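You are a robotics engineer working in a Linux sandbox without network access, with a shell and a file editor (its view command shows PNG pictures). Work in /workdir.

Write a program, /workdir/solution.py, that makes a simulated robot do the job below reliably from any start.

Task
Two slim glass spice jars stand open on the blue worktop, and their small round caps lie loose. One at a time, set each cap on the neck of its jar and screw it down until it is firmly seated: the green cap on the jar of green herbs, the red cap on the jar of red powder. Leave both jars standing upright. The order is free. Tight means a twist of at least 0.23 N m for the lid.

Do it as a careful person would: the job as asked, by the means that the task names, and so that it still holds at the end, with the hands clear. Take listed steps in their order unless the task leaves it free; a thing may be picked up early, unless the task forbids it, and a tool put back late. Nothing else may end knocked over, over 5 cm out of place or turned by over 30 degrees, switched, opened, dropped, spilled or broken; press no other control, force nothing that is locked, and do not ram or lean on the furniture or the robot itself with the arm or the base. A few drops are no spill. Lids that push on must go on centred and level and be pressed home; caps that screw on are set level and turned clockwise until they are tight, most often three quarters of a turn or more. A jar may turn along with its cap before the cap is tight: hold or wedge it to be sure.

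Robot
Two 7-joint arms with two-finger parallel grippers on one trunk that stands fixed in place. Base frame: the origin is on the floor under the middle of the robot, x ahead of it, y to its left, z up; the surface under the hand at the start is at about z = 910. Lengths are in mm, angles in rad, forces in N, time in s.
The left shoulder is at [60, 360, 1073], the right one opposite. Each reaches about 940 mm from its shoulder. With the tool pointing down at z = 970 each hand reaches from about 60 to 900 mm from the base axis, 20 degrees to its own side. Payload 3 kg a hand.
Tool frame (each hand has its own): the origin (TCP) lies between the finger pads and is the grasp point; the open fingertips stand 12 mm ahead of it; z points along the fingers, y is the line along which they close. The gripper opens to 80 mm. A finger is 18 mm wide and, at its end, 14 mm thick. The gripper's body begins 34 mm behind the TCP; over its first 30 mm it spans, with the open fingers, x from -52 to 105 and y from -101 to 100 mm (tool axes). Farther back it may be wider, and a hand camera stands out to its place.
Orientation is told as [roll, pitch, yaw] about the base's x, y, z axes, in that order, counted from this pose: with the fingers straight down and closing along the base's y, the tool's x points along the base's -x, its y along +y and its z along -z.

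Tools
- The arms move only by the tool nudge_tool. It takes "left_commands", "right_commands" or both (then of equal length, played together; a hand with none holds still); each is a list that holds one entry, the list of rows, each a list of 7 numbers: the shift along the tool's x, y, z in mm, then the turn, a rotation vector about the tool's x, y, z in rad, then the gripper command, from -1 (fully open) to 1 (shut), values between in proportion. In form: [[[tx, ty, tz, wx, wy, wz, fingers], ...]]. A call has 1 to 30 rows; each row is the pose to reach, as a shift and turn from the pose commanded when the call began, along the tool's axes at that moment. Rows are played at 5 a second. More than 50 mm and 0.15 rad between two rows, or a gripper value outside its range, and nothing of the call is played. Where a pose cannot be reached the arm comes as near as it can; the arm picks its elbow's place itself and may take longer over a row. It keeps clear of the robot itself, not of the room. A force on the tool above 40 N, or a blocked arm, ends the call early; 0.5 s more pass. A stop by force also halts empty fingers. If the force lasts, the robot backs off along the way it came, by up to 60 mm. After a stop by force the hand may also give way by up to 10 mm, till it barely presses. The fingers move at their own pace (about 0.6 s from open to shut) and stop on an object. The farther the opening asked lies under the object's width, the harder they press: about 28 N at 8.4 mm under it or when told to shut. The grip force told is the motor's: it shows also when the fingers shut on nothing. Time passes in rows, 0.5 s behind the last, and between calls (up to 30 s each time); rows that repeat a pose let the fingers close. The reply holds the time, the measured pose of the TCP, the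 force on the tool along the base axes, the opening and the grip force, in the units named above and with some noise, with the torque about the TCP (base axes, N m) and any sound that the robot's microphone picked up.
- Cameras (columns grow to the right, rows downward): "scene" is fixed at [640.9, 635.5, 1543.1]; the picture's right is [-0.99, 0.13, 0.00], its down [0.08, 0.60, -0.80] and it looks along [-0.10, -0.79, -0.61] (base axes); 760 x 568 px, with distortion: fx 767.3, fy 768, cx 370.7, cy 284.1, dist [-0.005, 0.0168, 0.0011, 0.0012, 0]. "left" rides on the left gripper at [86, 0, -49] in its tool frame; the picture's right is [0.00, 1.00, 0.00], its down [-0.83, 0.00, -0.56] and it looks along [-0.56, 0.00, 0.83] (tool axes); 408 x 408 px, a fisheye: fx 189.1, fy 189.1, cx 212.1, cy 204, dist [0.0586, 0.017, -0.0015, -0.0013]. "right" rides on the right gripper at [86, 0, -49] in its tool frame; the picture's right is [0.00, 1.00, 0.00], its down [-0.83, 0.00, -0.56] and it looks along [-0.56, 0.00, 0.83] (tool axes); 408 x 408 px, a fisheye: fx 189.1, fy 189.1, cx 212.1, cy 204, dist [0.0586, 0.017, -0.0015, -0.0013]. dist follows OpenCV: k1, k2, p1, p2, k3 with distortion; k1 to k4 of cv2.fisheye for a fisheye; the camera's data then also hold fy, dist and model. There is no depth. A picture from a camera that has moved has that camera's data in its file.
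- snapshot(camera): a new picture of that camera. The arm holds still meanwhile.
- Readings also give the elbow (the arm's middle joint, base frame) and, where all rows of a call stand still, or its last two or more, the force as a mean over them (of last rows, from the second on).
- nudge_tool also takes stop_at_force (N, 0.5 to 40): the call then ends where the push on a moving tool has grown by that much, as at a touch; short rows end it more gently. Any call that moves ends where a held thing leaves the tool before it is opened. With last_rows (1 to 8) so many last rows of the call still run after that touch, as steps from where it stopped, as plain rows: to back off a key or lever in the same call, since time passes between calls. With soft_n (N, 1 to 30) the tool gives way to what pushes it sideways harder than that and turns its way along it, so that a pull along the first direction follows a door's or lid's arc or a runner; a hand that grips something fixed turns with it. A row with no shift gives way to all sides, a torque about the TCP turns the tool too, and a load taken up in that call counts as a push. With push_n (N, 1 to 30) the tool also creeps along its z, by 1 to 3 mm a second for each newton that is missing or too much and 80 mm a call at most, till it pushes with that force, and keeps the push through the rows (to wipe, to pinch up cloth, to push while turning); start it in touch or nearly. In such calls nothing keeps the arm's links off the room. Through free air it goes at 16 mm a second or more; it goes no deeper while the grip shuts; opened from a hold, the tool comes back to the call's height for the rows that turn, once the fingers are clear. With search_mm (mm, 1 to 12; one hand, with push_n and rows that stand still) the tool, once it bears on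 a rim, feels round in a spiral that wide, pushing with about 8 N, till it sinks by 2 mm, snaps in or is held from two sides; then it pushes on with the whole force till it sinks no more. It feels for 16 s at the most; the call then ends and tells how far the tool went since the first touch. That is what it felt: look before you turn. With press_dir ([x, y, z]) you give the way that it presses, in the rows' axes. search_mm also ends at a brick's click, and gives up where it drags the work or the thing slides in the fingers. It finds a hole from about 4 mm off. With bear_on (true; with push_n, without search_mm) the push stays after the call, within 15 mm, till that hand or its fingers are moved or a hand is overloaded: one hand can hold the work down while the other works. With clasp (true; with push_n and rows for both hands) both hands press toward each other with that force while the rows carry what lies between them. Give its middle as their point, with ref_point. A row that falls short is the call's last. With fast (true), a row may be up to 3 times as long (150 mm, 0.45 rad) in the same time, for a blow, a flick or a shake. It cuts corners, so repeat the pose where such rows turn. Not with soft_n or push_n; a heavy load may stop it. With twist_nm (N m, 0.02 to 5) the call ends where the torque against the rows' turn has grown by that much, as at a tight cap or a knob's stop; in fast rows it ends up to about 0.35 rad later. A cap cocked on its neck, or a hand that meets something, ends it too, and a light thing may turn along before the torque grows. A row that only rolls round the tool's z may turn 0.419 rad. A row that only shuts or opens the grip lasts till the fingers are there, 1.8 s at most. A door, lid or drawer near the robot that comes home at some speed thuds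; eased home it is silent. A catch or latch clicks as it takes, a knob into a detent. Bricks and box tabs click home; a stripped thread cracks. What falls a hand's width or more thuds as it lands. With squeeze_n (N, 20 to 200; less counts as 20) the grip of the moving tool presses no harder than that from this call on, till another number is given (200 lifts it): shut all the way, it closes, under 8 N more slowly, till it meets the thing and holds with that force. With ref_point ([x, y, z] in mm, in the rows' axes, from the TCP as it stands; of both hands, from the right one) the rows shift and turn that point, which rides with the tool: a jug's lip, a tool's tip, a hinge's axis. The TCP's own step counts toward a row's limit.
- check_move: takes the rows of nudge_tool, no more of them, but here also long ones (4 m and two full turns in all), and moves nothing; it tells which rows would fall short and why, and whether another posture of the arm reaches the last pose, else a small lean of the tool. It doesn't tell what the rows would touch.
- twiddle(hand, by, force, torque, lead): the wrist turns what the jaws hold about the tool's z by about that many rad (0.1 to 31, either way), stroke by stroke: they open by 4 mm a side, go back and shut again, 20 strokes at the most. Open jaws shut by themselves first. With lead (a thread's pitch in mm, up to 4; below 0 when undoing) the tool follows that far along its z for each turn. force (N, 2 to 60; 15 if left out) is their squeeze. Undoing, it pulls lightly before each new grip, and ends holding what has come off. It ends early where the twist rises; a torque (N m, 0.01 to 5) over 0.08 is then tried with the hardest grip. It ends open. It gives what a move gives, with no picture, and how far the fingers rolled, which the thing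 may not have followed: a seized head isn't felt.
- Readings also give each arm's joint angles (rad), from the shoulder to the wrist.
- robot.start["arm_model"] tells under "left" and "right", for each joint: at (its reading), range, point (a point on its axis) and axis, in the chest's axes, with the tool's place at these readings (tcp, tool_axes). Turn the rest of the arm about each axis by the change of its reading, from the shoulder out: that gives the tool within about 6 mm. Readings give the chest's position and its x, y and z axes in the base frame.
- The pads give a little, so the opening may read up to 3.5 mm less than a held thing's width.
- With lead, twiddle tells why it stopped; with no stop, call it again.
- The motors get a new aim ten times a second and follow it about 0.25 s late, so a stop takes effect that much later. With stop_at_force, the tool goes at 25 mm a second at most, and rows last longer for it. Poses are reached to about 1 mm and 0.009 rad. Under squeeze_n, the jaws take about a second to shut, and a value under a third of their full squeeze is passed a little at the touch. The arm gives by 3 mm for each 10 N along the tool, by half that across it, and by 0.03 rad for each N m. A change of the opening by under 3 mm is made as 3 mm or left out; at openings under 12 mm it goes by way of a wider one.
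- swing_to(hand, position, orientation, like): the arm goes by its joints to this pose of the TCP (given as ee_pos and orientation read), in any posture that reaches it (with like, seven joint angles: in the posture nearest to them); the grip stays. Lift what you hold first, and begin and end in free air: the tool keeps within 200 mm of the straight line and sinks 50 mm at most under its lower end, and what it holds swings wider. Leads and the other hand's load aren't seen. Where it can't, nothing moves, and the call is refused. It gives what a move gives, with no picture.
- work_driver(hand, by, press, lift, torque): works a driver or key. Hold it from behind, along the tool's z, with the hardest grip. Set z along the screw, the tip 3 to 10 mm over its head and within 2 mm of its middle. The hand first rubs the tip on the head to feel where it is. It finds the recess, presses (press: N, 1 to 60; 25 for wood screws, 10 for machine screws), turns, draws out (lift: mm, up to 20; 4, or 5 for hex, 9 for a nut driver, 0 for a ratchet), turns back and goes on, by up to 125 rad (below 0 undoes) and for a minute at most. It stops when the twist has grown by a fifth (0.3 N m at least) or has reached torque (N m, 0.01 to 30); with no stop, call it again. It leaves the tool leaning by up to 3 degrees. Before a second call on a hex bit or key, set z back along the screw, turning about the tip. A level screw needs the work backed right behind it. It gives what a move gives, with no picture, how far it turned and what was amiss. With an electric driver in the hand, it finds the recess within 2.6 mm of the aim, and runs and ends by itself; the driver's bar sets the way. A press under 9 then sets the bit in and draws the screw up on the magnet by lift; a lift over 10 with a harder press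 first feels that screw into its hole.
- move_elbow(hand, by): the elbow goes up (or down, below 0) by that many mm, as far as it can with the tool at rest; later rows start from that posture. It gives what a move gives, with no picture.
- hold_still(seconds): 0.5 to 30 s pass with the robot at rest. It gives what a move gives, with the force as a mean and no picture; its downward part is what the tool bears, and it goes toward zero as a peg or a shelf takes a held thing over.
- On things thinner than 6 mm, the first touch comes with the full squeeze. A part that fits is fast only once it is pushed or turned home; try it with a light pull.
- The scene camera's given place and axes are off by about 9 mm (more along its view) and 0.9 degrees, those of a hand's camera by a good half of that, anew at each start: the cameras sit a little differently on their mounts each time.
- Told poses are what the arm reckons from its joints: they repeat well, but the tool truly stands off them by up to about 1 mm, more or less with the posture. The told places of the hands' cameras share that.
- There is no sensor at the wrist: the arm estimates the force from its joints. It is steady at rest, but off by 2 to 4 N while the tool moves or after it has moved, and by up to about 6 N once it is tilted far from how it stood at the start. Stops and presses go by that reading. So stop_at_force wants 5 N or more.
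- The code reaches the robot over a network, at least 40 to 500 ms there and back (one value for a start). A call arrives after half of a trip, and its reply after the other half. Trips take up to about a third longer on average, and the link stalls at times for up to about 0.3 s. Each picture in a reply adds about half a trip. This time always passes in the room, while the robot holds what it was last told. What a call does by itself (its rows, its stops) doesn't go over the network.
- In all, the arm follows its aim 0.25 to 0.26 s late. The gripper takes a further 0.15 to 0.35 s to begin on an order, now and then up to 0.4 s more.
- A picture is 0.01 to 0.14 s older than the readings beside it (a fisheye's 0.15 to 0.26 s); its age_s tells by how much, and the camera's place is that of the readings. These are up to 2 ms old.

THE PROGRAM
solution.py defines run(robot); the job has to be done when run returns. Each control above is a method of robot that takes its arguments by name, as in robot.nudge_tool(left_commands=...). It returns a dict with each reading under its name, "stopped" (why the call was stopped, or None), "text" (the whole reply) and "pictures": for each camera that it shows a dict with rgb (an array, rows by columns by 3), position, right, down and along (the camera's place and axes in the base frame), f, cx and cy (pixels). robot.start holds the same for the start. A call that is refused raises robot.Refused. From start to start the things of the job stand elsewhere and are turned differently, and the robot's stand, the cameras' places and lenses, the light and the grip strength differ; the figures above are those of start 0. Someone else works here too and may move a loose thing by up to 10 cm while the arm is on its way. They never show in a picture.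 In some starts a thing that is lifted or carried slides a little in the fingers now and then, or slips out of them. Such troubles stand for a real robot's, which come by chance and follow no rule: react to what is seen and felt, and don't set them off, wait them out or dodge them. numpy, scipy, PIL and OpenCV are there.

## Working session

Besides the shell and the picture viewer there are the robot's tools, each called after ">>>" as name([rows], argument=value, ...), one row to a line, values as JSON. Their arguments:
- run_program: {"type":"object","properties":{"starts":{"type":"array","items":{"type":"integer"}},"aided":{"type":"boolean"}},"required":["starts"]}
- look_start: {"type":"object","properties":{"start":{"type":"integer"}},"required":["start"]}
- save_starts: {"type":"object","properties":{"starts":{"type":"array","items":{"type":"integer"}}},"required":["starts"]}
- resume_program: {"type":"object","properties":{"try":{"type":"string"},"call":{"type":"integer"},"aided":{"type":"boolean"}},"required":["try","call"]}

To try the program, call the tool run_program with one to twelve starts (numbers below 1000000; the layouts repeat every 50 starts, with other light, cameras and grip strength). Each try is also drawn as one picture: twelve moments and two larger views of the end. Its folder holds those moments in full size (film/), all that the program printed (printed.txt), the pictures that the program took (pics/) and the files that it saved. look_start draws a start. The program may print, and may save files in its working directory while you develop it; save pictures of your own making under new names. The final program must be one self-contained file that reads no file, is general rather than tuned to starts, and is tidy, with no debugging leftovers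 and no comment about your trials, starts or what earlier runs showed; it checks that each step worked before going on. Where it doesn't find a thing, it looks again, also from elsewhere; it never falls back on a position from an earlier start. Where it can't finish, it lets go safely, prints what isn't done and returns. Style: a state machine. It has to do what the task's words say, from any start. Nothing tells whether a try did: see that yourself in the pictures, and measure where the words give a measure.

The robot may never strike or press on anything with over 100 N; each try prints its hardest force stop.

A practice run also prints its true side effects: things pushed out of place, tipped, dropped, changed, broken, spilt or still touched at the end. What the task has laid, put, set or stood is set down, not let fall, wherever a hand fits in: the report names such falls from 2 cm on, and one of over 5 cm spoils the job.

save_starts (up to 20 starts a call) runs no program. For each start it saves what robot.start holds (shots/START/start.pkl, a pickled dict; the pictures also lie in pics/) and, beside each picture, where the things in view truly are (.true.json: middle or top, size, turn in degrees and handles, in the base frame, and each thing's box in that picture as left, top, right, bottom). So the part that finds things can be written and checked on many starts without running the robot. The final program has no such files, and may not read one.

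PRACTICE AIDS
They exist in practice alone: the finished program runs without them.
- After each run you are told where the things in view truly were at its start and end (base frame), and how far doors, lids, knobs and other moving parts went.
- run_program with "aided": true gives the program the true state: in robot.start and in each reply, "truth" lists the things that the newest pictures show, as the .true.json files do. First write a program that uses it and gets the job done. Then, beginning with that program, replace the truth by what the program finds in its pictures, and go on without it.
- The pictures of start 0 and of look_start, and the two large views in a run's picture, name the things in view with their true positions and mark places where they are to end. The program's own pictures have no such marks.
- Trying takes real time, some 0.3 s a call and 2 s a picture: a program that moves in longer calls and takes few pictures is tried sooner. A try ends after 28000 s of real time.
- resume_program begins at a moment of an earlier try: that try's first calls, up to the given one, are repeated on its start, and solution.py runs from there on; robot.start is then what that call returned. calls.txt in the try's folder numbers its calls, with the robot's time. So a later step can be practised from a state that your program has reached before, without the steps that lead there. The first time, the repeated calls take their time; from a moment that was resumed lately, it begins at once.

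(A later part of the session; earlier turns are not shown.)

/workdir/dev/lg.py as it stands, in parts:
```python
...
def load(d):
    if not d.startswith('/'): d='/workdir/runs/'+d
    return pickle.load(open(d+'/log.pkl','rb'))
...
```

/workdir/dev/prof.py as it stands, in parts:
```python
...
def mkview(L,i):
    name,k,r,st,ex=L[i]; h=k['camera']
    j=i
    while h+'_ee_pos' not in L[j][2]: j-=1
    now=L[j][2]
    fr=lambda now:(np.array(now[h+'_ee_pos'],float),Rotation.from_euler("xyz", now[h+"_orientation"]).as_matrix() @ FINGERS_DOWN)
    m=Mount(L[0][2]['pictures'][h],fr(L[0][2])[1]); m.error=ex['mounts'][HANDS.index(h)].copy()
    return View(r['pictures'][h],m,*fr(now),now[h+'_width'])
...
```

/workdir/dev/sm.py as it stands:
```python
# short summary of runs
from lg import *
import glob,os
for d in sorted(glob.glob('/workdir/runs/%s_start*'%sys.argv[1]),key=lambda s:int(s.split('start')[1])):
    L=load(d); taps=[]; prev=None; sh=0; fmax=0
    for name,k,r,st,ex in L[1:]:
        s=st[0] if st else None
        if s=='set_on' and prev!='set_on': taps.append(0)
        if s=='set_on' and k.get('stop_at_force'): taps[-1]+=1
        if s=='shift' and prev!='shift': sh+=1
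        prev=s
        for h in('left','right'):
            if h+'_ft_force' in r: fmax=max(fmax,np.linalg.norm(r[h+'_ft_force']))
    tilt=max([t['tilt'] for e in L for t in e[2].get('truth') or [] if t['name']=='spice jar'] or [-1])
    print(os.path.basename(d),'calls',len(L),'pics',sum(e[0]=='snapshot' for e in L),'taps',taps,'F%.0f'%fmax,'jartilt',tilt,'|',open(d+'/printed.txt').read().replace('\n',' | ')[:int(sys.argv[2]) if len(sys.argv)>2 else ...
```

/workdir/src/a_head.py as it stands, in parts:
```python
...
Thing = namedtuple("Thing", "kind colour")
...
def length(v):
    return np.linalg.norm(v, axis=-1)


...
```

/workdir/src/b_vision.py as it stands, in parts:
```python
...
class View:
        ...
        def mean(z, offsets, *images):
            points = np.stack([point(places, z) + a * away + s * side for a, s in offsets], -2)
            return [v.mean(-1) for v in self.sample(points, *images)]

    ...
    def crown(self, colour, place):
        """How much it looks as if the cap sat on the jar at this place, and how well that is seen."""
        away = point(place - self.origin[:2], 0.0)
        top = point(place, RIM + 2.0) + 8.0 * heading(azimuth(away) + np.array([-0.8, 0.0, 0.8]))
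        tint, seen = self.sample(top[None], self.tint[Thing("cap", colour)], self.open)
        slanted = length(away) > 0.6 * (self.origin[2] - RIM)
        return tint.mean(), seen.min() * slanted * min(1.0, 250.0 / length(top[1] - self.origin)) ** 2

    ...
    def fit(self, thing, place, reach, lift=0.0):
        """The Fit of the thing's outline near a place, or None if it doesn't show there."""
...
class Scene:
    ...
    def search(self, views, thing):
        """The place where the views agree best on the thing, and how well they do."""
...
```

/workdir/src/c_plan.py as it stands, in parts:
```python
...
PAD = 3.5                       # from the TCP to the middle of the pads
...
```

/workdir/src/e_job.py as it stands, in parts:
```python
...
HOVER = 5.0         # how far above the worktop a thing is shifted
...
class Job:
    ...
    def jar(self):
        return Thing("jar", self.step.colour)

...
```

```bash
cd /workdir/dev; python sm.py 027; python lg.py 027_start16 128 175 | cut -c1-200; cat prof.py | head -30
```

```text
027_start1 calls 144 pics 24 taps [1, 1] F8 jartilt 1 | 
027_start8 calls 241 pics 55 taps [2, 2] F10 jartilt 3 | 
027_start9 calls 269 pics 65 taps [1, 2] F8 jartilt 2 | 
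027_start11 calls 227 pics 41 taps [4, 6] F7 jartilt 2 | 
027_start12 calls 304 pics 72 taps [2, 4] F6 jartilt 1 | 
027_start16 calls 239 pics 47 taps [1, 16] F9 jartilt 0 | 
   STEP Capping(colour='green', hand='left', grip=Pose(pads=([518.77764396, 116.00746974, 921.5       ]), facing=(0.5235987755982987), lean=0.0), holder='left', bearing=(4.188790204786391))
128 set_on/go l t280 [ 421.7  -75.7 1028.3] F [-0.  1. -1.] w 38.5  lid[422,-75,1022] 
129 set_on/height l t282 [ 422.   -76.5 1024.5] F [0. 2. 0.] w 38.5 row 4 (left hand): touch as w lid[423,-76,1019] 
130 set_on/height l t283 [ 421.9  -75.6 1028.2] F [ 0.  1. -2.] w 38.5  lid[423,-75,1022] 
131 set_on/go l t284 [ 422.1  -74.7 1027.1] F [ 1.  1. -2.] w 38.5  lid[423,-74,1021] 
132 set_on/go l t285 [ 422.2  -74.6 1027.2] F [ 1.  2. -2.] w 38.5   
133 set_on/height l t287 [ 422.6  -74.9 1025. ] F [ 1.  1. -2.] w 38.5 row 4 (left hand): touch as w lid[423,-75,1019] 
134 set_on/height l t288 [ 422.3  -74.8 1027.9] F [ 1. -0. -2.] w 38.5  lid[423,-75,1022] 
135 set_on/go l t290 [ 419.3  -74.8 1027.7] F [ 1. -0. -2.] w 38.5  lid[420,-75,1022] 
136 set_on/height l t291 [ 419.8  -75.5 1024.9] F [ 1.  1. -2.] w 38.5 row 4 (left hand): touch as w lid[421,-75,1019] 
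137 set_on/height l t293 [ 419.3  -74.5 1027.6] F [-1.  2. -1.] w 38.5  lid[420,-74,1022] 
138 set_on/go l t294 [ 420.5  -73.6 1028.5] F [-1.  2. -2.] w 38.5  lid[421,-73,1023] 
139 set_on/go l t295 [ 419.7  -74.2 1027.2] F [ 1.  2. -1.] w 38.5  lid[421,-74,1021] 
140 set_on/height l t296 [ 419.7  -74.5 1025.1] F [-0.  0. -1.] w 38.5 row 4 (left hand): touch as w lid[421,-74,1019] 
141 set_on/height l t298 [ 419.7  -73.9 1027.8] F [-1.  2. -3.] w 38.5  lid[421,-73,1022] 
142 set_on/go l t299 [ 420.9  -73.3 1028.6] F [-1.  0. -2.] w 38.5  lid[422,-73,1023] 
143 set_on/go l t300 [ 421.9  -73.7 1027.5] F [ 1.  1. -2.] w 38.5  lid[423,-73,1022] 
144 set_on/height l t301 [ 422.5  -73.9 1025. ] F [-1.  2.  0.] w 38.5 row 3 (left hand): touch as w lid[423,-74,1019] 
145 set_on/height l t302 [ 422.   -73.6 1027.7] F [ 1. -0.  0.] w 38.5  lid[423,-73,1022] 
146 set_on/go l t304 [ 420.9  -73.1 1028.5] F [ 1.  0. -0.] w 38.5  lid[422,-73,1023] 
147 set_on/go l t305 [ 420.1  -72.6 1028.1] F [ 1.  1. -2.] w 38.5  lid[421,-72,1022] 
148 set_on/height l t306 [ 420.6  -73.2 1025. ] F [ 0.  0. -1.] w 38.5 row 4 (left hand): touch as w lid[421,-73,1019] 
149 set_on/height l t308 [ 420.6  -73.2 1027.5] F [ 0.  0. -2.] w 38.5  lid[421,-73,1021] 
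150 set_on/go l t309 [ 420.2  -76.7 1028.6] F [ 0.  2. -0.] w 38.5  lid[421,-76,1022] 
151 set_on/go l t310 [ 419.9  -77.8 1027.8] F [1. 0. 0.] w 38.5  lid[421,-77,1022] 
152 set_on/height l t311 [ 420.3  -77.9 1024.9] F [-1. -1.  1.] w 38.5 row 4 (left hand): touch as w lid[421,-78,1019] 
153 set_on/height l t313 [ 420.4  -77.8 1027.4] F [-1.  0. -0.] w 38.5  lid[421,-77,1021] 
154 set_on/go l t314 [ 418.7  -76.  1028.6] F [-0. -1. -0.] w 38.5  lid[419,-76,1023] 
155 set_on/go l t315 [ 418.3  -77.  1027.4] F [ 0. -0. -0.] w 38.5  lid[419,-77,1021] 
156 set_on/height l t316 [ 419.3  -77.6 1024.8] F [-1. -0.  1.] w 38.5 row 5 (left hand): touch as w lid[420,-77,1019]/1 
157 set_on/height l t318 [ 418.3  -77.2 1027.2] F [-1. -0.  0.] w 38.5  lid[419,-77,1021]/1 
158 set_on/go l t319 [ 418.9  -74.8 1028.6] F [ 1. -0. -0.] w 38.5  lid[420,-74,1023]/1 
159 set_on/go l t320 [ 419.   -76.1 1027.6] F [1. 1. 0.] w 38.5  lid[420,-76,1022]/1 
160 set_on/height l t322 [ 418.7  -76.4 1025.1] F [0. 1. 0.] w 38.5 row 4 (left hand): touch as w lid[420,-76,1019] 
161 set_on/height l t323 [ 418.6  -76.3 1027.6] F [ 0. -0. -0.] w 38.5  lid[420,-76,1022] 
162 set_on/go l t324 [ 423.6  -75.8 1028.6] F [ 1.  0. -1.] w 38.5  lid[425,-76,1023]/1 
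163 set_on/go l t325 [ 423.7  -76.1 1027.6] F [ 1.  0. -1.] w 38.5  lid[425,-76,1022]/1 
164 set_on/height l t327 [ 423.6  -76.3 1025.1] F [ 0.  1. -1.] w 38.5 row 4 (left hand): touch as w lid[425,-76,1019]/1 
165 set_on/height l t328 [ 422.9  -75.9 1027.8] F [-1.  0. -2.] w 38.5  lid[424,-76,1022]/1 
166 set_on/go l t329 [ 419.2  -74.7 1028.2] F [ 1.  1. -0.] w 38.5  lid[420,-74,1022]/1 
167 set_on/go l t330 [ 418.1  -74.4 1028.2] F [ 1.  1. -0.] w 38.5  lid[419,-74,1022]/1 
168 set_on/height l t332 [ 417.9  -75.1 1025. ] F [ 0. -0. -0.] w 38.5 row 5 (left hand): touch as w lid[419,-75,1019]/1 
169 set_on/height l t333 [ 417.9  -74.9 1027.7] F [1. 0. 0.] w 38.5  lid[419,-74,1022]/1 
170 set_on/go l t334 [ 419.3  -73.2 1028.7] F [ 0.  2. -1.] w 38.5  lid[420,-73,1023]/1 
171 set_on/go l t336 [ 418.7  -72.9 1028.2] F [-2.  1.  0.] w 38.5  lid[419,-72,1022]/1 
172 set_on/height l t337 [ 418.7  -72.8 1025. ] F [-2.  0.  1.] w 38.5 row 4 (left hand): touch as w lid[420,-72,1019]/1 
173 set_on/height l t338 [ 418.9  -72.7 1027.8] F [-0.  2. -0.] w 38.5  lid[420,-72,1022]/1 
174 set_on/go l t340 [ 422.   -73.1 1028.6] F [-0.  1. -1.] w 38.5  lid[423,-73,1023]/1 
from lg import *
from sol import *
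def mkview(L,i):
    name,k,r,st,ex=L[i]; h=k['camera']
    j=i
    while h+'_ee_pos' not in L[j][2]: j-=1
    now=L[j][2]
    fr=lambda now:(np.array(now[h+'_ee_pos'],float),Rotation.from_euler("xyz", now[h+"_orientation"]).as_matrix() @ FINGERS_DOWN)
    m=Mount(L[0][2]['pictures'][h],fr(L[0][2])[1]); m.error=ex['mounts'][HANDS.index(h)].copy()
    return View(r['pictures'][h],m,*fr(now),now[h+'_width'])
if __name__=='__main__':
    L=load('012_start0'); ims=[]
    for i,c in ((46,[770,-229,4]),(111,[703,84,0]),(40,[765,32,0])):
        v=mkview(L,i); im=cv2.resize(v.rgb.astype(np.uint8)[:,:,::-1],None,fx=4,fy=4,interpolation=cv2.INTER_CUBIC)
        c=np.array(c,float); aw=unit(point(c-v.origin,0)); sd=np.cross(UP,aw); uv=[]
        for z in range(0,101,10):
            for s in (-1,1):
                p=v.pixels(c+(910+z)*UP+s*21.5*sd); q=tuple((p*4+1.5).astype(int)); uv.append(q); cv2.circle(im,q,2,(0,255,255),-1)
                if s>0: cv2.putText(im,str(z),(q[0]+8,q[1]),0,.45,(0,255,255))
        m=np.mean(uv,0).astype(int); ims.append(cv2.getRectSubPix(im,(560,760),(float(m[0]),float(m[1]))))
    cv2.imwrite('z.png',np.hstack(ims))
```

```bash
cd /workdir/dev; python lg.py 027_start16 100 126 | cut -c1-160;  python lg.py 027_start16 175 235 | cut -c1-160 | grep -v "survey/"; python - <<'E'
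from prof import *
L=load('027_start16')
for i in (110,112,114,116,118,120,122,124): print(i,L[i][4]['places'].get(('jar','green')),L[i][4]['places'].get(('cap','green')))
print(L[120][4]['mounts'])
for i,e in enumerate(L):
    if e[0]=='snapshot' and i>175:
        v=mkview(L,i); print(i,v.origin,np.round(v.crown('green',np.array([424,-77.])),2).tolist())
E
```

```text
   STEP Capping(colour='red', hand='right', grip=Pose(pads=([518.68603957, -83.89516068, 921.5       ]), facing=(5.759586531581287), lean=0.0), holder='right', 
100 release/confirm/look PIC r 
101 release/clear_hands/height r t228 [ 531.2 -234.9 1100. ] F [ 0.  4. -2.] w 80.1   
102 release/clear_hands/park/travel/go r t231 [ 433.7 -333.1 1152.5] F [ 2.  1. -2.] w 80.1   
103 release/clear_hands/park/travel/go r t234 [ 330.  -429.6 1203.7] F [1. 2. 0.] w 80.1   
   STEP Capping(colour='green', hand='left', grip=Pose(pads=([518.77764396, 116.00746974, 921.5       ]), facing=(0.5235987755982987), lean=0.0), holder='left',
104 fetch_cap/pinpoint/travel/go l t238 [ 421.5  -74.9 1093.4] F [ 0. -0. -4.] w 60.1   
105 fetch_cap/pinpoint/look PIC l 
106 fetch_cap/pinpoint/travel/go l t242 [ 420.6  -76.7 1094.2] F [0. 1. 0.] w 60.1   
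107 fetch_cap/pinpoint/look PIC l 
108 fetch_cap/pinpoint/travel/go l t246 [ 517.3  116.3 1093.6] F [ 0. -0. -1.] w 60.1   
109 fetch_cap/pinpoint/look PIC l 
110 fetch_cap/pinpoint/travel/go l t251 [ 519.4  116.  1092.8] F [ 0.  2. -2.] w 60.1   
111 fetch_cap/pinpoint/look PIC l 
112 fetch_cap/take/go l t258 [518.6 116.3 957.1] F [-0.  1.  0.] w 60.1   
113 fetch_cap/take/look PIC l 
114 fetch_cap/take/go l t260 [518.7 116.1 936.8] F [ 1.  0. -0.] w 60.1   
115 fetch_cap/take/go l t262 [519.1 115.  925.1] F [ 1.  1. -0.] w 60.1   
116 fetch_cap/take/grip/fingers l t264 [519.2 115.1 925.2] F [ 2.  1. -1.] w 38.5   
117 fetch_cap/height l t265 [ 518.8  115.9 1043.9] F [ 2. -1. -2.] w 38.5  lid[520,116,1037] 
118 fetch_cap/go l t267 [ 421.7  -76.3 1043. ] F [ 0. -0. -0.] w 38.5  lid[423,-76,1037] 
119 fetch_cap/confirm/look PIC l lid[422,-76,1037]
120 set_on/go l t269 [ 421.2  -74.6 1033.5] F [-0.  0.  1.] w 38.5  lid[422,-74,1027] 
121 set_on/go l t270 [ 420.1  -75.1 1033.5] F [ 0. -0.  0.] w 38.5  lid[421,-75,1027] 
122 set_on/height l t272 [ 420.6  -75.9 1025. ] F [0. 1. 1.] w 38.5 row 6 (left hand): touch as w lid[422,-75,1019] 
123 set_on/height l t274 [ 420.6  -75.5 1027.9] F [1. 1. 1.] w 38.5  lid[421,-75,1022] 
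124 set_on/go l t275 [ 420.9  -74.6 1027.8] F [1. 1. 1.] w 38.5  lid[422,-74,1022] 
125 set_on/height l t277 [ 421.   -74.6 1025. ] F [-1.  1.  0.] w 38.5 row 5 (left hand): touch as w lid[422,-74,1019] 
   STEP Capping(colour='green', hand='left', grip=Pose(pads=([518.77764396, 116.00746974, 921.5       ]), facing=(0.5235987755982987), lean=0.0), holder='left',
175 set_on/go l t341 [ 422.3  -72.1 1027.4] F [-0.  1. -0.] w 38.5  lid[423,-72,1021]/1 
176 set_on/height l t342 [ 422.1  -72.1 1025.1] F [-1.  1.  2.] w 38.5 row 4 (left hand): touch as w lid[423,-72,1019]/1 
177 set_on/height l t344 [ 421.6  -72.5 1028.4] F [-1. -1.  2.] w 38.5  lid[422,-72,1022]/1 
178 set_on/go l t345 [ 421.7  -76.9 1028. ] F [-1.  0.  2.] w 38.5  lid[423,-77,1022] 
179 set_on/go l t346 [ 422.4  -78.4 1027.9] F [-1.  0.  0.] w 38.5  lid[423,-78,1022] 
180 set_on/height l t349 [ 422.3  -78.1 1013.5] F [-1.  0.  0.] w 38.5 row 10 (left hand): touch as  spi[423,-78,960] lid[423,-78,1008] 
181 set_on/fingers l t350 [ 422.3  -78.2 1013.5] F [-1.  1. -0.] w 59.5  spi[424,-77,960] lid[424,-77,1007] 
182 hold_jar/park/travel/height l t351 [ 422.2  -78.  1063.3] F [ 0. -2. -2.] w 59.5   
183 hold_jar/park/travel/go l t355 [ 375.8  176.  1133.6] F [ 1. -0. -0.] w 59.5   
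184 hold_jar/park/travel/go l t358 [ 330.6  429.7 1202.6] F [ 1. -1. -2.] w 59.5   
185 hold_jar/swing l t363 [ 450.   -24.3 1170.7] F [0. 2. 1.] w 59.5   
186 hold_jar/go l t365 [ 451.5  -22.7 1100.5] F [-0. -0. -0.] w 79.6   
187 hold_jar/look PIC l 
188 hold_jar/go l t371 [450.5 -24.1 966.4] F [-1. -1.  2.] w 79.6   
189 hold_jar/confirm/look PIC l 
190 recover/clear_hands/height l t374 [ 450.2  -23.8 1100.3] F [-3.  0. -0.] w 79.6   
191 recover/clear_hands/park/travel/go l t378 [ 330.7  429.7 1200.7] F [1. 0. 0.] w 79.6   
193 survey PIC l 
195 survey PIC l 
197 survey PIC l 
201 survey PIC r 
203 survey PIC r 
205 survey PIC r 
208 survey PIC r 
210 survey PIC r 
212 survey PIC r 
216 survey PIC l 
218 survey PIC l 
220 survey PIC l 
224 survey PIC r 
226 survey PIC r 
228 survey PIC r 
232 survey PIC l 
234 survey PIC l 
110 [421.  -75.3] [518.8 116. ]
112 [421.  -75.1] [518.9 115.6]
114 [421.  -75.1] [518.9 115.6]
116 [421.  -75.1] [518.9 115.6]
118 [421.  -75.1] None
120 [421.  -75.1] None
122 [421.  -75.1] None
124 [421.  -75.1] None
[array([  5.4,   1.2, -12.9,  -0. ,  -0. ,  -0. ]), array([-2.1, -2.9, -2. ,  0. ,  0. , -0. ])]
187 [ 475.2   21.4 1198.6] [1.0, 0.0]
189 [ 474.4   20.1 1064.4] [0.0, 1.0]
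193 [ 485.2    6.3 1236.1] [0.0, 0.0]
195 [ 486.9  136.5 1234.8] [0.89, 0.61]
197 [ 615.3  133.6 1235.9] [0.06, 0.46]
201 [ 538.2 -162.1 1224.1] [0.0, 0.0]
203 [ 542.9 -282.1 1224. ] [0.02, 0.6]
205 [ 661.3 -277.  1224.7] [0.0, 0.43]
208 [ 655.6 -328.4 1224.8] [0.0, 0.0]
210 [ 629.4 -445.4 1224.1] [0.0, 0.0]
212 [ 744.2 -471.7 1224.2] [0.0, 0.2]
216 [ 653.9  122.8 1236.9] [0.0, 0.0]
218 [ 621.2  247.  1234.3] [0.0, 0.0]
220 [ 746.7  277.8 1237. ] [0.0, 0.22]
224 [ 395.1 -258.5 1223.4] [0.0, 0.0]
226 [ 368.9 -374.8 1224.2] [1.0, 0.44]
228 [ 484.2 -400.6 1223.9] [1.0, 0.0]
232 [ 392.9  100.6 1235.3] [0.0, 0.0]
234 [ 362.   228.4 1234.9] [1.0, 0.41]
236 [ 486.8  258.4 1235. ] [1.0, 0.0]
```

View /workdir/dev/z.png

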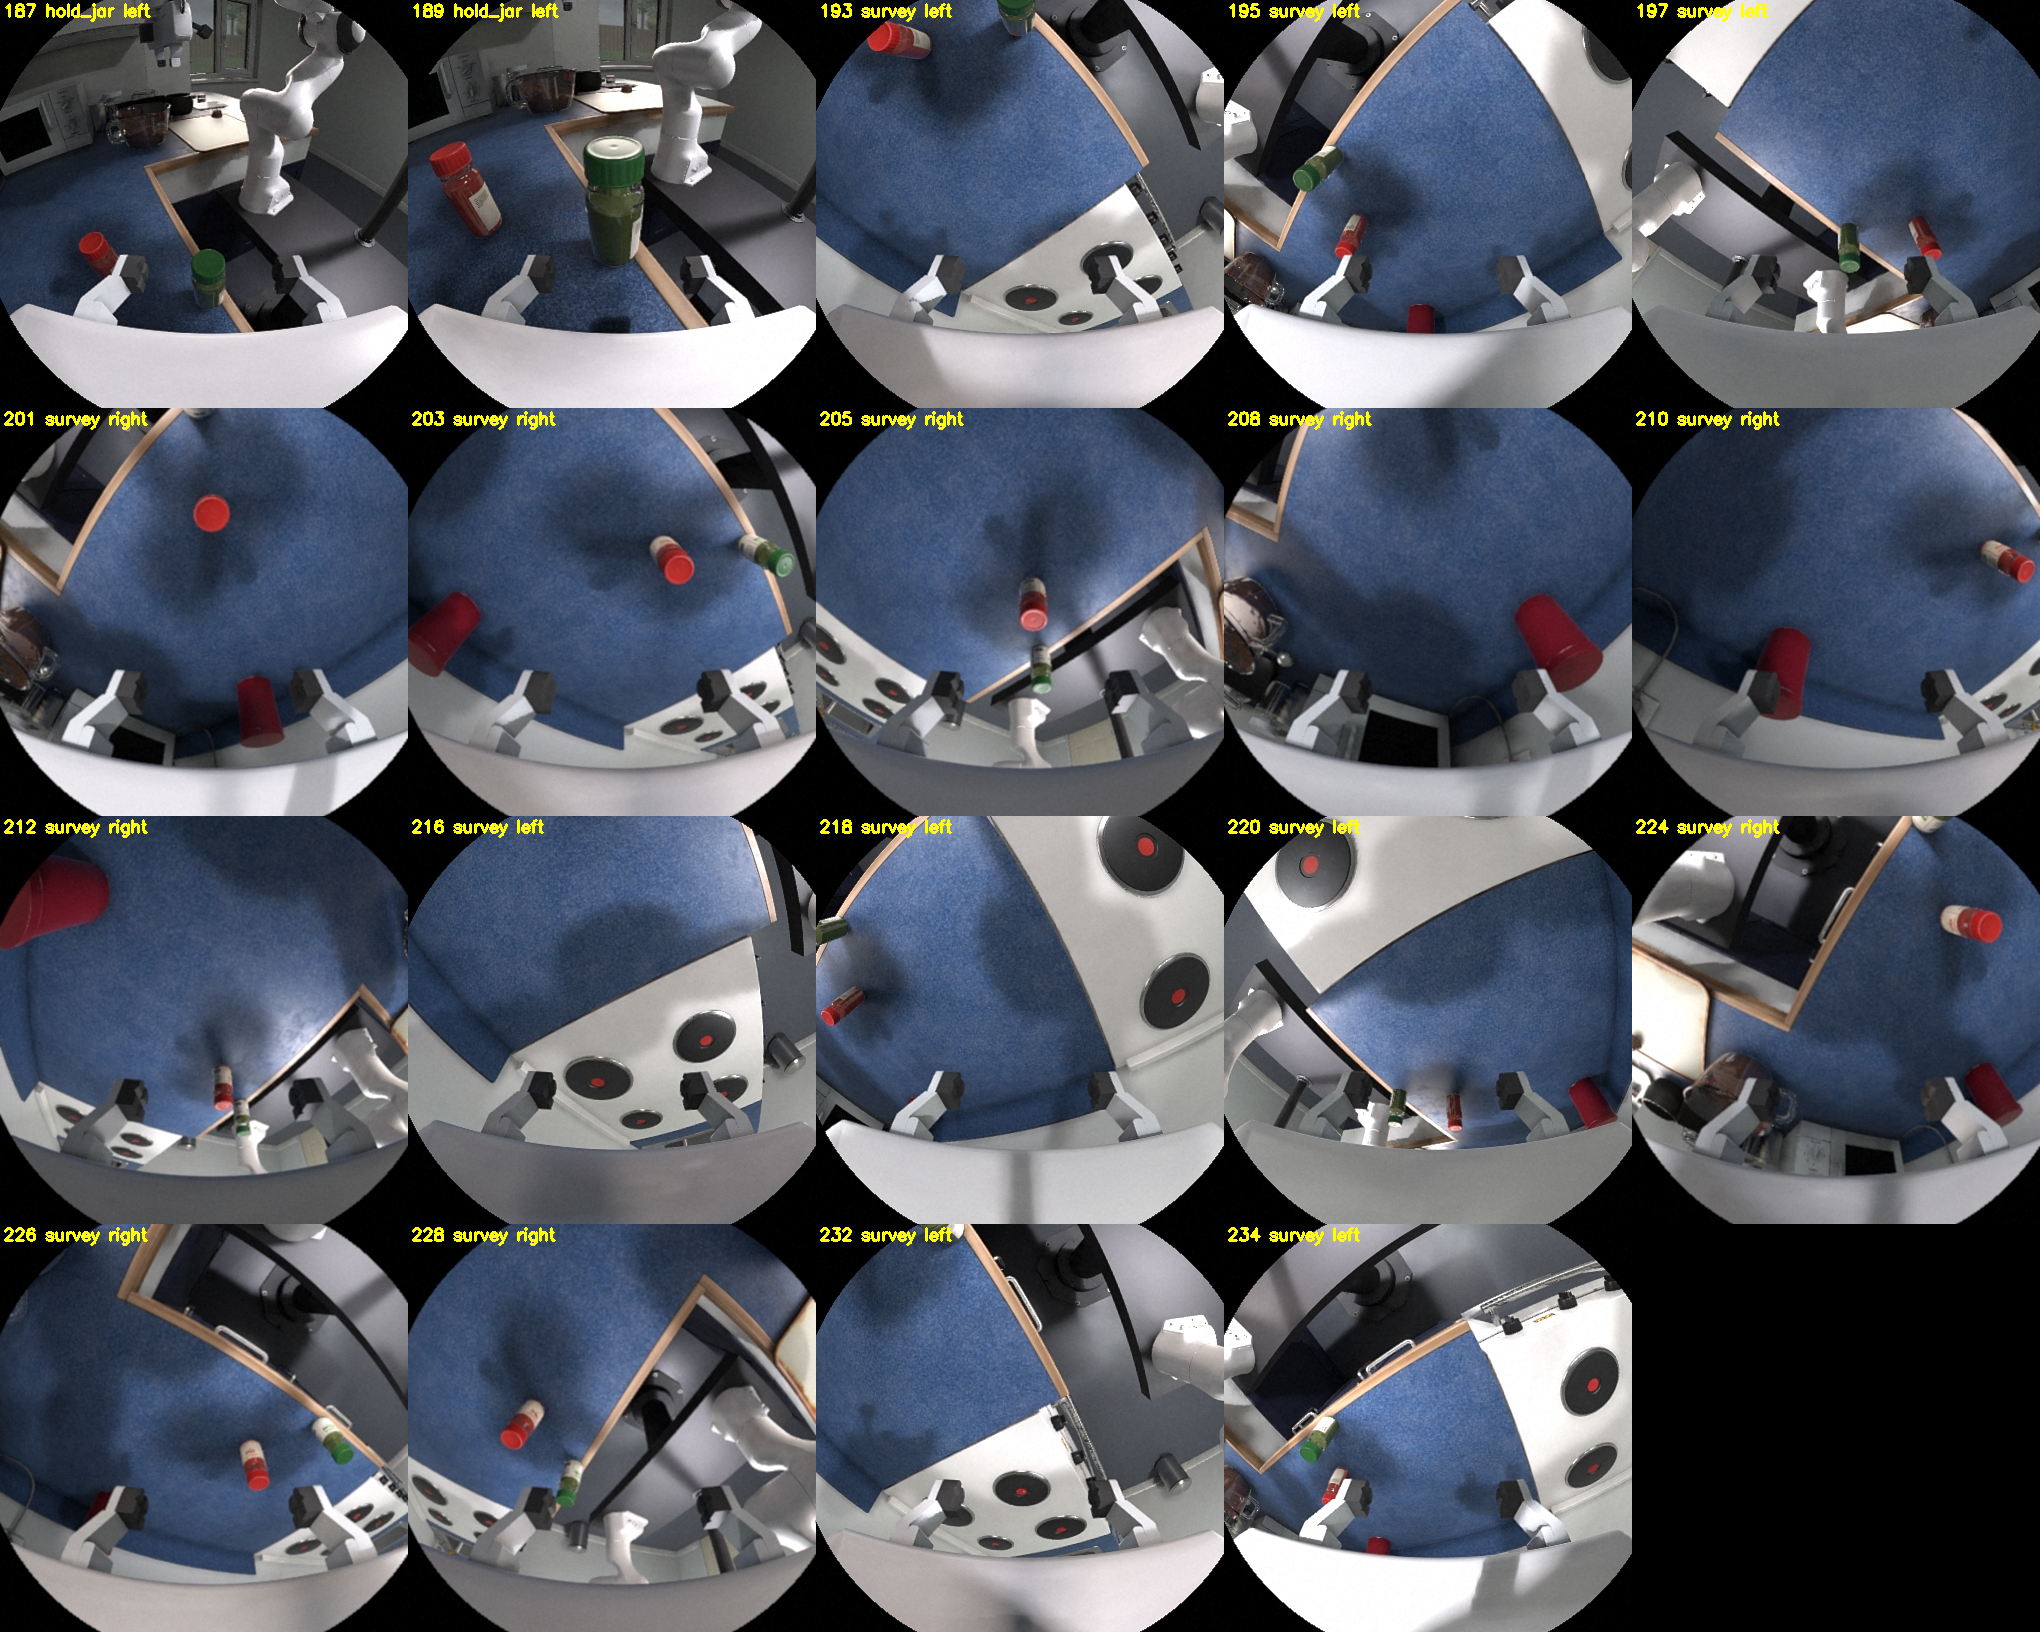

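```bash
cd /workdir/dev; cat > taps.py <<'E'
from lg import *
import glob,os,re
from scipy.spatial.transform import Rotation as R
np.set_printoptions(precision=1,suppress=True,linewidth=220,sign=' ')
for d in sorted(sum([glob.glob('/workdir/runs/%s_start*'%a) for a in sys.argv[1:]],[])):
    L=load(d); T=[]; TR={}
    for i,(name,k,r,st,ex) in enumerate(L[1:],1):
        h='left' if 'left_commands' in k else 'right'
        if st[:3]==['fetch_cap','take','grip']:
            col=re.search("colour='(\w+)'",ex['step'])[1]; g=np.array(r[h+'_ee_pos'])[:2]; A=R.from_euler('xyz',r[h+'_orientation']).as_matrix()@np.diag([-1,1,-1.]); A=A[:2,:2]; cap=ex['places']['cap',col]; jar=ex['places']['jar',col]; T=[]; lids=[]
        if st[0]=='set_on' and k.get('stop_at_force'):
            T.append(np.array(r[h+'_ee_pos'])[:2])
        if st[0] in('set_on','fetch_cap') and h+'_ee_pos' in r and r[h+'_width']<45:
            for t in r.get('truth') or []:
                if t['name']=='lid' and np.linalg.norm(np.array(t['centre'])-r[h+'_ee_pos'])<12: lids.append(np.array(t['centre'])[:2]-r[h+'_ee_pos'][:2])
        if st[:2]==['set_on','fingers']:
            tj=[np.array(t['centre'][:2]) for t in r.get('truth') or [] if t['name']=='spice jar' and np.linalg.norm(t['centre'][:2]-jar)<20]
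            print(os.path.basename(d).ljust(12),col[0],h[0],'n%2d'%len(T),'jar',jar.round(),'face%4.0f'%np.degrees(np.arctan2(A[1,0],A[0,0])),'capoff',(cap-g)@A,'last-first',(T[-1]-T[0])@A,'base',T[-1]-T[0],'truejar-est',(tj[0]-jar) if tj else None,'truelid-tcp',np.mean(lids,0) if lids else None)
E
python taps.py 024 025 027
```

```text
024_start0   r l n 2 jar [ 636.   95.] face  30 capoff [-0.4 -0.6] last-first [ 0.1 -0.8] base [-0.3  0.8] truejar-est [ 0.3  1. ] truelid-tcp [-0.2  0.2]
024_start0   g l n 8 jar [ 618. -108.] face 105 capoff [ 0.2 -0.7] last-first [-1.4  0.3] base [ 0.7 -1.3] truejar-est [ 0.9 -0.2] truelid-tcp [-0.2  1.5]
024_start3   g l n 1 jar [546. -54.] face  30 capoff [ 0.3  0.3] last-first [ 0.  0.] base [ 0.  0.] truejar-est [ 0.9 -0.9] truelid-tcp [ 0.9  0.4]
024_start5   r l n 1 jar [ 590.  100.] face  30 capoff [ 0.1  0.1] last-first [ 0.  0.] base [ 0.  0.] truejar-est [ 0.1  0.7] truelid-tcp [ 0.7 -0.1]
024_start5   g l n 1 jar [ 710.   69.] face 135 capoff [-0.2 -0. ] last-first [ 0.  0.] base [ 0.  0.] truejar-est [ 0.3  0.1] truelid-tcp [ 0.4 -0.7]
025_start1   r r n 1 jar [669. -95.] face 180 capoff [-0.3 -0.5] last-first [ 0.  0.] base [ 0.  0.] truejar-est [ 0.3 -0.8] truelid-tcp [ 0.7  0.1]
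025_start1   g l n 1 jar [ 560.   24.] face  45 capoff [ 0.3  0.2] last-first [ 0.  0.] base [ 0.  0.] truejar-est [-0.2  1.1] truelid-tcp [ 0.5  0.5]
025_start2   g l n 1 jar [ 710.   69.] face  30 capoff [ 0.7 -0.2] last-first [ 0.  0.] base [ 0.  0.] truejar-est [-0.6  0.4] truelid-tcp [ 0.6  0.4]
025_start2   r r n 2 jar [ 648. -141.] face 165 capoff [-0.   0.5] last-first [ 1.   1.7] base [-0.5  1.9] truejar-est [-0.1  1.6] truelid-tcp [ 0.3  0.3]
025_start3   g l n 6 jar [546. -55.] face  90 capoff [-0.4 -0.4] last-first [ 1.1  1.4] base [ 1.4  1.1] truejar-est [ 1.   1.6] truelid-tcp [-0.1  0.1]
025_start3   r r n 2 jar [ 490. -266.] face-120 capoff [-0.2  0.3] last-first [ 0.9  0.9] base [-1.2 -0.3] truejar-est [ 0.2 -0.6] truelid-tcp [ 0.1  0.4]
025_start4   r l n 1 jar [ 679.   10.] face  60 capoff [-0.1  0.3] last-first [ 0.  0.] base [ 0.  0.] truejar-est [-4.5  2.1] truelid-tcp [ 0.3  0.1]
025_start4   g l n 9 jar [ 560.   41.] face  60 capoff [ 0.3  0.1] last-first [-0.5  1.8] base [ 1.3 -1.3] truejar-est [ 2.  -1.7] truelid-tcp [ 0.8  0.9]
025_start6   r l n 1 jar [679. -21.] face  60 capoff [ 0.4  0.2] last-first [ 0.  0.] base [ 0.  0.] truejar-est [-0.2  1.1] truelid-tcp [ 1.   1.2]
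025_start6   g l n 9 jar [ 498. -143.] face  75 capoff [-0.9  0.1] last-first [-2.1  1.6] base [ 1.  -2.4] truejar-est [ 0.9 -0.3] truelid-tcp [ 0.1  0.3]
025_start7   g l n 2 jar [ 712.   71.] face  45 capoff [-0.2 -0.2] last-first [-1.6  0.2] base [-1.  -1.3] truejar-est [-0.3 -0.2] truelid-tcp [ 0.4  0.3]
025_start7   r l n 1 jar [ 566. -192.] face  45 capoff [-0.2  0.3] last-first [ 0.  0.] base [ 0.  0.] truejar-est [ 0.4  0.4] truelid-tcp [ 0.2  0.1]
027_start1   g l n 1 jar [ 561.   24.] face  45 capoff [-0.1 -0. ] last-first [ 0.  0.] base [ 0.  0.] truejar-est [ 0.5  1. ] truelid-tcp [ 0.5  0.5]
027_start1   r r n 1 jar [669. -96.] face 180 capoff [-0.2  0.4] last-first [ 0.  0.] base [ 0.  0.] truejar-est [-0.6  0.5] truelid-tcp [-0.   0.3]
027_start11  r r n 4 jar [ 616. -241.] face-165 capoff [-0.2 -0. ] last-first [-1.  -0.4] base [ 1.1 -0.1] truejar-est [ 1.2 -0.3] truelid-tcp [ 0.1  0.2]
027_start11  g l n 6 jar [ 678.   10.] face  45 capoff [-0.4  0.2] last-first [-1.2  1.6] base [ 0.3 -2. ] truejar-est [ 1.1 -0.5] truelid-tcp [ 0.6  0.6]
027_start12  r r n 2 jar [ 619. -290.] face 179 capoff [-0.1 -0.2] last-first [ 1.3 -0.3] base [-1.3 -0.3] truejar-est [ 1.   0.7] truelid-tcp [ 2.4  0.9]
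027_start12  g r n 4 jar [ 680. -140.] face-135 capoff [ 0.7 -0.1] last-first [-0.3 -1.4] base [ 1.2 -0.8] truejar-est [ 1.4  0.5] truelid-tcp [-0.5  0.7]
027_start16  r r n 1 jar [ 549. -176.] face -30 capoff [-0.2 -0.1] last-first [ 0.  0.] base [ 0.  0.] truejar-est [ 1.2  0.1] truelid-tcp [ 0.5 -0.4]
027_start16  g l n16 jar [421. -75.] face  30 capoff [ 0.  -0.6] last-first [ 0.4  2.8] base [ 1.7 -2.2] truejar-est [ 3.  -1.9] truelid-tcp [ 0.9  0.4]
027_start8   g l n 2 jar [ 480. -260.] face  30 capoff [-0.   0.5] last-first [ 0.1  1.7] base [ 0.9 -1.4] truejar-est [ 1.2 -0.6] truelid-tcp [ 0.9  0.2]
027_start8   r r n 2 jar [ 681. -229.] face -30 capoff [ 0.  -0.4] last-first [-0.8  1. ] base [-1.2 -0.5] truejar-est [-0.5 -0.8] truelid-tcp [ 0.9 -0.6]
027_start9   g l n 1 jar [ 621.  159.] face  60 capoff [-0.2 -0. ] last-first [ 0.  0.] base [ 0.  0.] truejar-est [ 0.9  0.5] truelid-tcp [ 0.4  0.3]
027_start9   r l n 2 jar [687. -29.] face  15 capoff [ 0.2  0.5] last-first [ 0.8 -0.6] base [ 0.6  0.8] truejar-est [ 0.4 -0.1] truelid-tcp [-0.1 -0. ]/workdir/dev/taps.py:10: SyntaxWarning: invalid escape sequence '\w'
  col=re.search("colour='(\w+)'",ex['step'])[1]; g=np.array(r[h+'_ee_pos'])[:2]; A=R.from_euler('xyz',r[h+'_orientation']).as_matrix()@np.diag([-1,1,-1.]); A=A[:2,:2]; cap=ex['places']['cap',col]; jar=ex['places']['jar',col]; T=[]; lids=[]
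```

```bash
cd /workdir/dev; sed -i 's/re.search("colour/re.search(r"colour/' taps.py; python lg.py 025_start4 48 75 | cut -c1-170 | grep -v pinpoint; for r in 027_start9 027_start12 027_start8; do echo $r; python - $r <<'E'
from prof import *
L=load(sys.argv[1]); h0=None
for i,(n,k,r,st,ex) in enumerate(L):
    if st[-1:]==['view'] or 'hang' in st:
      if 'hang' in st:
        v=mkview(L,i); first=L[i-1][3][:3]==['shift','take','grip']; jar=Thing('jar','green' if "colour='green'" in ex['step'] else 'red')
        pads=(v.tcp+PAD*v.axes[:,2]); f=v.fit(jar,pads[:2],6.,0. if first else HOVER)
        tj=[t for t in (r.get('truth') or []) if t['name']=='spice jar' and length(t['centre'][:2]-pads[:2])<20]
        if first: h0=f.place-pads[:2] if f else 0; print('\n ',i,'z%.0f'%pads[2],'lean%.0f'%np.degrees(np.arccos(-v.axes[2,2])),end=': ')
        print('%s'%('None' if f is None else '%.1f'%length(f.place-pads[:2]-h0))+('(%d,%d)'%(tj[0]['centre'][2]-960,tj[0]['tilt']) if tj else ''),end=' ')
print()
E
done
```

```text
   STEP Capping(colour='red', hand='left', grip=Pose(pads=([569.63877172, -60.16393733, 921.5       ]), facing=(1.0471975511965974), lean=0.0), bearing=(1.570796326794896
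48 fetch_cap/take/go l t86 [569.1 -60.6 957. ] F [ 1. -1. -0.] w 59.9   
49 fetch_cap/take/look PIC l 
50 fetch_cap/take/go l t87 [569.9 -59.9 937.2] F [ 0.  1. -1.] w 59.9   
51 fetch_cap/take/go l t89 [570.3 -59.9 925. ] F [1. 1. 0.] w 59.9   
52 fetch_cap/take/go l t89 [569.4 -59.9 924.8] F [-0.  0.  1.] w 59.9   
53 fetch_cap/take/grip/fingers l t91 [569.3 -59.9 924.7] F [-1. -0. -0.] w 37.8  lid[569,-60,919] 
54 fetch_cap/height l t92 [ 569.4  -59.9 1043.6] F [0. 1. 0.] w 38.1  lid[570,-60,1038] 
55 fetch_cap/go l t94 [ 678.6    8.9 1044.1] F [-0. -1.  1.] w 38.1  lid[679,9,1039] 
56 fetch_cap/confirm/look PIC l 
57 set_on/go l t95 [ 679.6   10.8 1032.4] F [ 0.  0. -0.] w 38.1  lid[680,11,1027] 
58 set_on/go l t96 [ 679.1    9.6 1032.4] F [-0.  0.  0.] w 38.1  lid[679,10,1027] 
59 set_on/height l t99 [ 679.4    9.6 1013.2] F [0. 1. 1.] w 38.1 row 13 (left hand): touch as  spi[680,10,960] lid[680,10,1008] 
60 set_on/fingers l t100 [ 679.5    9.6 1013.1] F [0. 1. 1.] w 59.9  spi[675,12,960] lid[675,12,1007] 
61 hold_jar/park/travel/height l t101 [ 679.     9.9 1063.8] F [-0.  1. -1.] w 59.9   
62 hold_jar/park/travel/go l t104 [ 503.9  219.2 1132.6] F [0. 1. 0.] w 59.9   
63 hold_jar/park/travel/go l t106 [ 329.5  430.  1203.4] F [0. 1. 0.] w 59.9   
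64 hold_jar/swing r t110 [ 679.1  -49.1 1170.5] F [-2. -2. -4.] w 59.4   
65 hold_jar/go r t111 [ 679.9  -49.5 1100.5] F [-3. -3. -4.] w 79.4   
66 hold_jar/look PIC r 
67 hold_jar/go r t117 [679.9 -50.  966.3] F [-2. -1. -4.] w 79.4   
68 hold_jar/confirm/look PIC r 
69 hold_jar/go r t120 [678.3   5.6 966.5] F [-1. -1. -3.] w 79.4   
70 hold_jar/go r t120 [680.1   5.7 966.5] F [-2. -3. -3.] w 79.4   
71 hold_jar/grip/fingers r t122 [680.    5.4 965.9] F [-2. -3. -3.] w 41.3  spi[680,12,960] lid[680,13,1008] 
72 screw/travel/go l t127 [ 679.6   12.3 1092.6] F [-0. -1.  0.] w 59.9  lid[680,12,1008] 
73 screw/go l t130 [ 679.6   10.2 1040.5] F [ 1. -1.  1.] w 59.9  lid[680,13,1008] 
74 screw/go l t131 [ 678.1   10.4 1023.8] F [ 2. -1.  0.] w 59.9   
027_start9

  26 z1002 lean25: 0.0(0,1) 0.7(6,1) 1.3(6,1) 1.8(5,1) 0.7(5,1) 0.5(6,2) 1.1(5,1) 1.5(6,1) 0.9(5,1) 
  189 z984 lean12: 0.0(0,0) 3.5(1,0) 3.4(1,0) 3.3(1,0) 2.8(1,0) 4.1(0,0) 
  229 z985 lean25: 0.0(0,0) 5.3(0,0) 
  260 z986 lean25: 0.0(0,0) 0.2(5,0) 
027_start12

  24 z1002 lean0: 0.0(0,0) 0.7(5,0) 0.2(5,0) 
  126 z1003 lean35: 0.0(0,0) 1.2(6,0) 0.4(5,0) 1.7(4,0) 2.3(5,0) 2.6(5,0) 4.0(4,0) 
  167 z1003 lean0: 0.0(0,1) 0.1(6,1) 0.5(6,1) 
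  264 z986 lean25: 0.0(0,0) 0.4(5,0) 0.2(5,0) 0.5(5,1) 0.7(6,0) 1.0(5,1) 0.4(5,1) 0.3(5,0) 0.4(5,0) 
  293 z984 lean0: 0.0(0,0) 0.3(5,0) 0.3(4,0) 
027_start8

  95 z1002 lean0: 0.0(0,0) 0.1(5,0) 1.2(4,0) 0.5(5,0) 0.9(5,0) 1.6(4,0) 0.4(5,0) 1.0(5,0) 
  192 z986 lean25: 0.0(0,0) 1.4(6,0) None(1,3) 
  224 z983 lean0: 0.0(0,0) 0.5(6,0) 1.5(3,1) 1.1(3,1) 1.1(3,1) 3.4(3,1) 
```

```bash
cd /workdir/dev; python lg.py 027_start9 183 193 | cut -c1-170;  python lg.py 027_start9 225 234 | cut -c1-170;  python lg.py 027_start9 257 265 | cut -c1-170; python lg.py 027_start8 189 200 | cut -c1-170; python lg.py 027_start8 221 231 | cut -c1-170; python lg.py 027_start11 203 212 | cut -c1-170; python lg.py 027_start12 262 268 | cut -c1-170
```

```text
   STEP Shift(thing=Thing(kind='jar', colour='green'), hand='left', grip=Pose(pads=([621.2941168, 158.4449557, 984.5      ]), facing=(1.3089969389957474), lean=0.2), path
183 shift/look PIC l 
184 shift/take/go l t334 [ 621.1  162.5 1045.6] F [-2. -1. -1.] w 60.2   
185 shift/take/confirm/look PIC l 
186 shift/take/go l t336 [ 621.9  163.3 1000.6] F [-1.  0.  1.] w 60.2   
187 shift/take/go l t338 [621.6 163.5 987.6] F [-0. -0. -0.] w 60.2   
188 shift/take/grip/fingers l t339 [621.9 163.6 987.5] F [-2. -2.  0.] w 41.3   
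189 shift/carry/hang PIC l 
190 shift/carry/height l t340 [622.  163.4 992.1] F [-0.  0. -0.] w 41.3  spi[620,159,964]/1 lid[621,159,1009]/1 
191 shift/carry/go l t342 [639.  142.1 992.6] F [-2. -1. -1.] w 41.1  spi[638,138,961] lid[638,138,1005] 
192 shift/carry/hang PIC l 
   STEP Shift(thing=Thing(kind='jar', colour='green'), hand='left', grip=Pose(pads=([707.34794679,  56.04291819, 985.5       ]), facing=(1.3089969389957474), lean=0.44), 
225 shift/take/go l t399 [ 707.6   58.1 1000.8] F [-0. -1.  2.] w 60.2   
226 shift/take/go l t400 [707.   56.8 989.2] F [-2. -1.  0.] w 60.2   
227 shift/take/go l t401 [708.2  58.  988.2] F [ 1. -0. -1.] w 60.2   
228 shift/take/grip/fingers l t403 [708.1  58.  988.2] F [ 1. -1. -1.] w 41.3  lid[707,55,1005] 
229 shift/carry/hang PIC l 
230 shift/carry/height l t404 [708.   57.8 993.1] F [-0.  1. -2.] w 41.3  spi[707,55,965] lid[707,55,1009] 
231 shift/carry/go l t406 [725.9  38.1 994.2] F [-1.  0. -1.] w 41.1  spi[725,36,960] lid[725,36,1005] 
232 shift/carry/hang PIC l 
233 shift/set_down/height l t407 [726.   38.2 994.1] F [-1.  1. -1.] w 41.1 row 4 (left hand): touch as w  
   STEP Shift(thing=Thing(kind='jar', colour='green'), hand='left', grip=Pose(pads=([725.04735011,  35.84985627, 985.5       ]), facing=(1.308996938995747), lean=0.44), p
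257 shift/take/go l t456 [ 726.6   38.  1000.7] F [-0.  2.  1.] w 60.2   
258 shift/take/go l t457 [726.4  36.9 988.9] F [-1. -0.  0.] w 60.2   
259 shift/take/grip/fingers l t458 [726.4  37.  989.1] F [0. 0. 0.] w 41.3  spi[726,36,960] lid[726,36,1005] 
260 shift/carry/hang PIC l 
261 shift/carry/height l t460 [726.3  36.7 992.9] F [ 1.  2. -2.] w 41.3  spi[726,36,964] lid[726,35,1008] 
262 shift/carry/go l t461 [743.1  18.7 994.1] F [-2.  0. -3.] w 41.3  spi[742,17,965] lid[743,17,1010] 
263 shift/carry/hang PIC l 
264 shift/set_down/height l t463 [743.5  18.5 989.1] F [-0. -0.  0.] w 41.3 row 6 (left hand): touch as w spi[743,17,960] lid[743,17,1005] 
   STEP Shift(thing=Thing(kind='jar', colour='red'), hand='right', grip=Pose(pads=([ 681.49019151, -229.20088124,  985.5       ]), facing=(2.356194490192345), lean=0.44),
189 shift/take/go r t404 [ 681.6 -230.4 1000.2] F [ 2.  1. -0.] w 60.0   
190 shift/take/go r t406 [ 681.6 -229.8  988.7] F [ 2. -0.  0.] w 60.0   
191 shift/take/grip/fingers r t408 [ 681.6 -229.8  989. ] F [ 2. -0.  0.] w 41.2  spi[683,-231,960] lid[683,-231,1005] 
192 shift/carry/hang PIC r 
193 shift/carry/height r t410 [ 681.7 -229.9  992.9] F [ 0. -1. -3.] w 41.2  spi[683,-231,964] lid[683,-231,1009] 
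194 shift/carry/go r t412 [ 685.6 -253.7  994.7] F [ 1.  1. -1.] w 41.2  spi[686,-255,966] lid[686,-255,1011] 
195 shift/carry/hang PIC r spi[686,-254,966]
196 shift/carry/go r t414 [ 687.7 -277.9  994.4] F [ 0. -0. -1.] w 40.8  spi[686,-275,961]/3 lid[685,-277,1005]/3 
197 shift/carry/hang PIC r 
198 shift/set_down/height r t416 [ 687.7 -277.8  994.4] F [ 0.  0. -1.] w 40.8 row 3 (right hand): touch as   
199 shift/set_down/fingers r t418 [ 687.7 -277.8  994.4] F [ 0.  0. -1.] w 59.6  spi[687,-273,960] lid[687,-273,1004] 
   STEP Shift(thing=Thing(kind='jar', colour='red'), hand='right', grip=Pose(pads=([ 685.85975311, -271.60463048,  983.        ]), facing=(2.8797932657906435), lean=0.0),
221 shift/take/go r t469 [ 686.2 -271.2  998.1] F [1. 1. 0.] w 59.6   
222 shift/take/go r t471 [ 686.2 -271.4  986.9] F [1. 1. 0.] w 59.6   
223 shift/take/grip/fingers r t473 [ 686.  -271.   986.9] F [ 1.  1. -1.] w 41.2  spi[687,-272,960] lid[687,-271,1005] 
224 shift/carry/hang PIC r 
225 shift/carry/height r t475 [ 686.  -271.   991.5] F [ 1.  1. -2.] w 41.2  spi[687,-271,965] lid[687,-271,1009] 
226 shift/carry/go r t476 [ 688.4 -299.5  992.5] F [ 0.  2. -2.] w 41.2  spi[689,-300,966] lid[689,-300,1010] 
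227 shift/carry/hang PIC r 
228 shift/carry/go r t478 [ 691.  -327.2  991.7] F [ 0.  1. -2.] w 41.2  spi[692,-328,963]/1 lid[692,-327,1007]/1 
229 shift/carry/hang PIC r 
230 shift/carry/go r t481 [ 693.  -354.7  992. ] F [ 2.  0. -2.] w 41.2  spi[694,-355,963]/1 lid[694,-355,1008]/1 
   STEP Shift(thing=Thing(kind='jar', colour='green'), hand='left', grip=Pose(pads=([677.79713383,  10.49013358, 985.5       ]), facing=(1.8325957145940461), lean=0.44), 
203 shift/look PIC l 
204 shift/take/go l t383 [ 678.4   11.  1044.1] F [-0. -2.  0.] w 59.9   
205 shift/take/confirm/look PIC l 
206 shift/take/go l t385 [ 677.4   10.5 1000.7] F [-0. -1. -1.] w 59.9   
207 shift/take/go l t387 [677.2  10.3 989.8] F [ 0. -1. -0.] w 59.9   
208 shift/take/go l t388 [676.9  10.4 988.4] F [ 0. -2. -0.] w 59.9   
209 shift/take/grip/fingers l t390 [676.5  10.2 988.4] F [-1. -2.  1.] w 41.9  spi[677,11,960]/1 lid[676,11,1005]/1 
210 shift/carry/hang PIC l 
211 shift/carry/height l t391 [676.7  10.1 992.1] F [-0. -2. -2.] w 41.9  spi[676,11,964] lid[676,11,1008] 
   STEP Shift(thing=Thing(kind='jar', colour='green'), hand='right', grip=Pose(pads=([ 679.20783925, -140.48063548,  985.5       ]), facing=(3.4033920413889427), lean=0.4
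262 shift/take/go r t459 [ 678.  -142.2  989.5] F [ 1. -1.  1.] w 60.2   
263 shift/take/grip/fingers r t461 [ 677.8 -142.1  989.4] F [-1. -1.  1.] w 42.5  spi[679,-140,960] lid[679,-141,1005] 
264 shift/carry/hang PIC r 
265 shift/carry/height r t462 [ 677.9 -142.3  993.8] F [ 0. -0. -2.] w 42.5  spi[679,-140,965]/1 lid[679,-141,1009]/1 
266 shift/carry/go r t464 [ 704.7 -154.9  994.7] F [ 1.  0. -0.] w 42.5  spi[706,-153,965] lid[706,-153,1010] 
267 shift/carry/hang PIC r 
```

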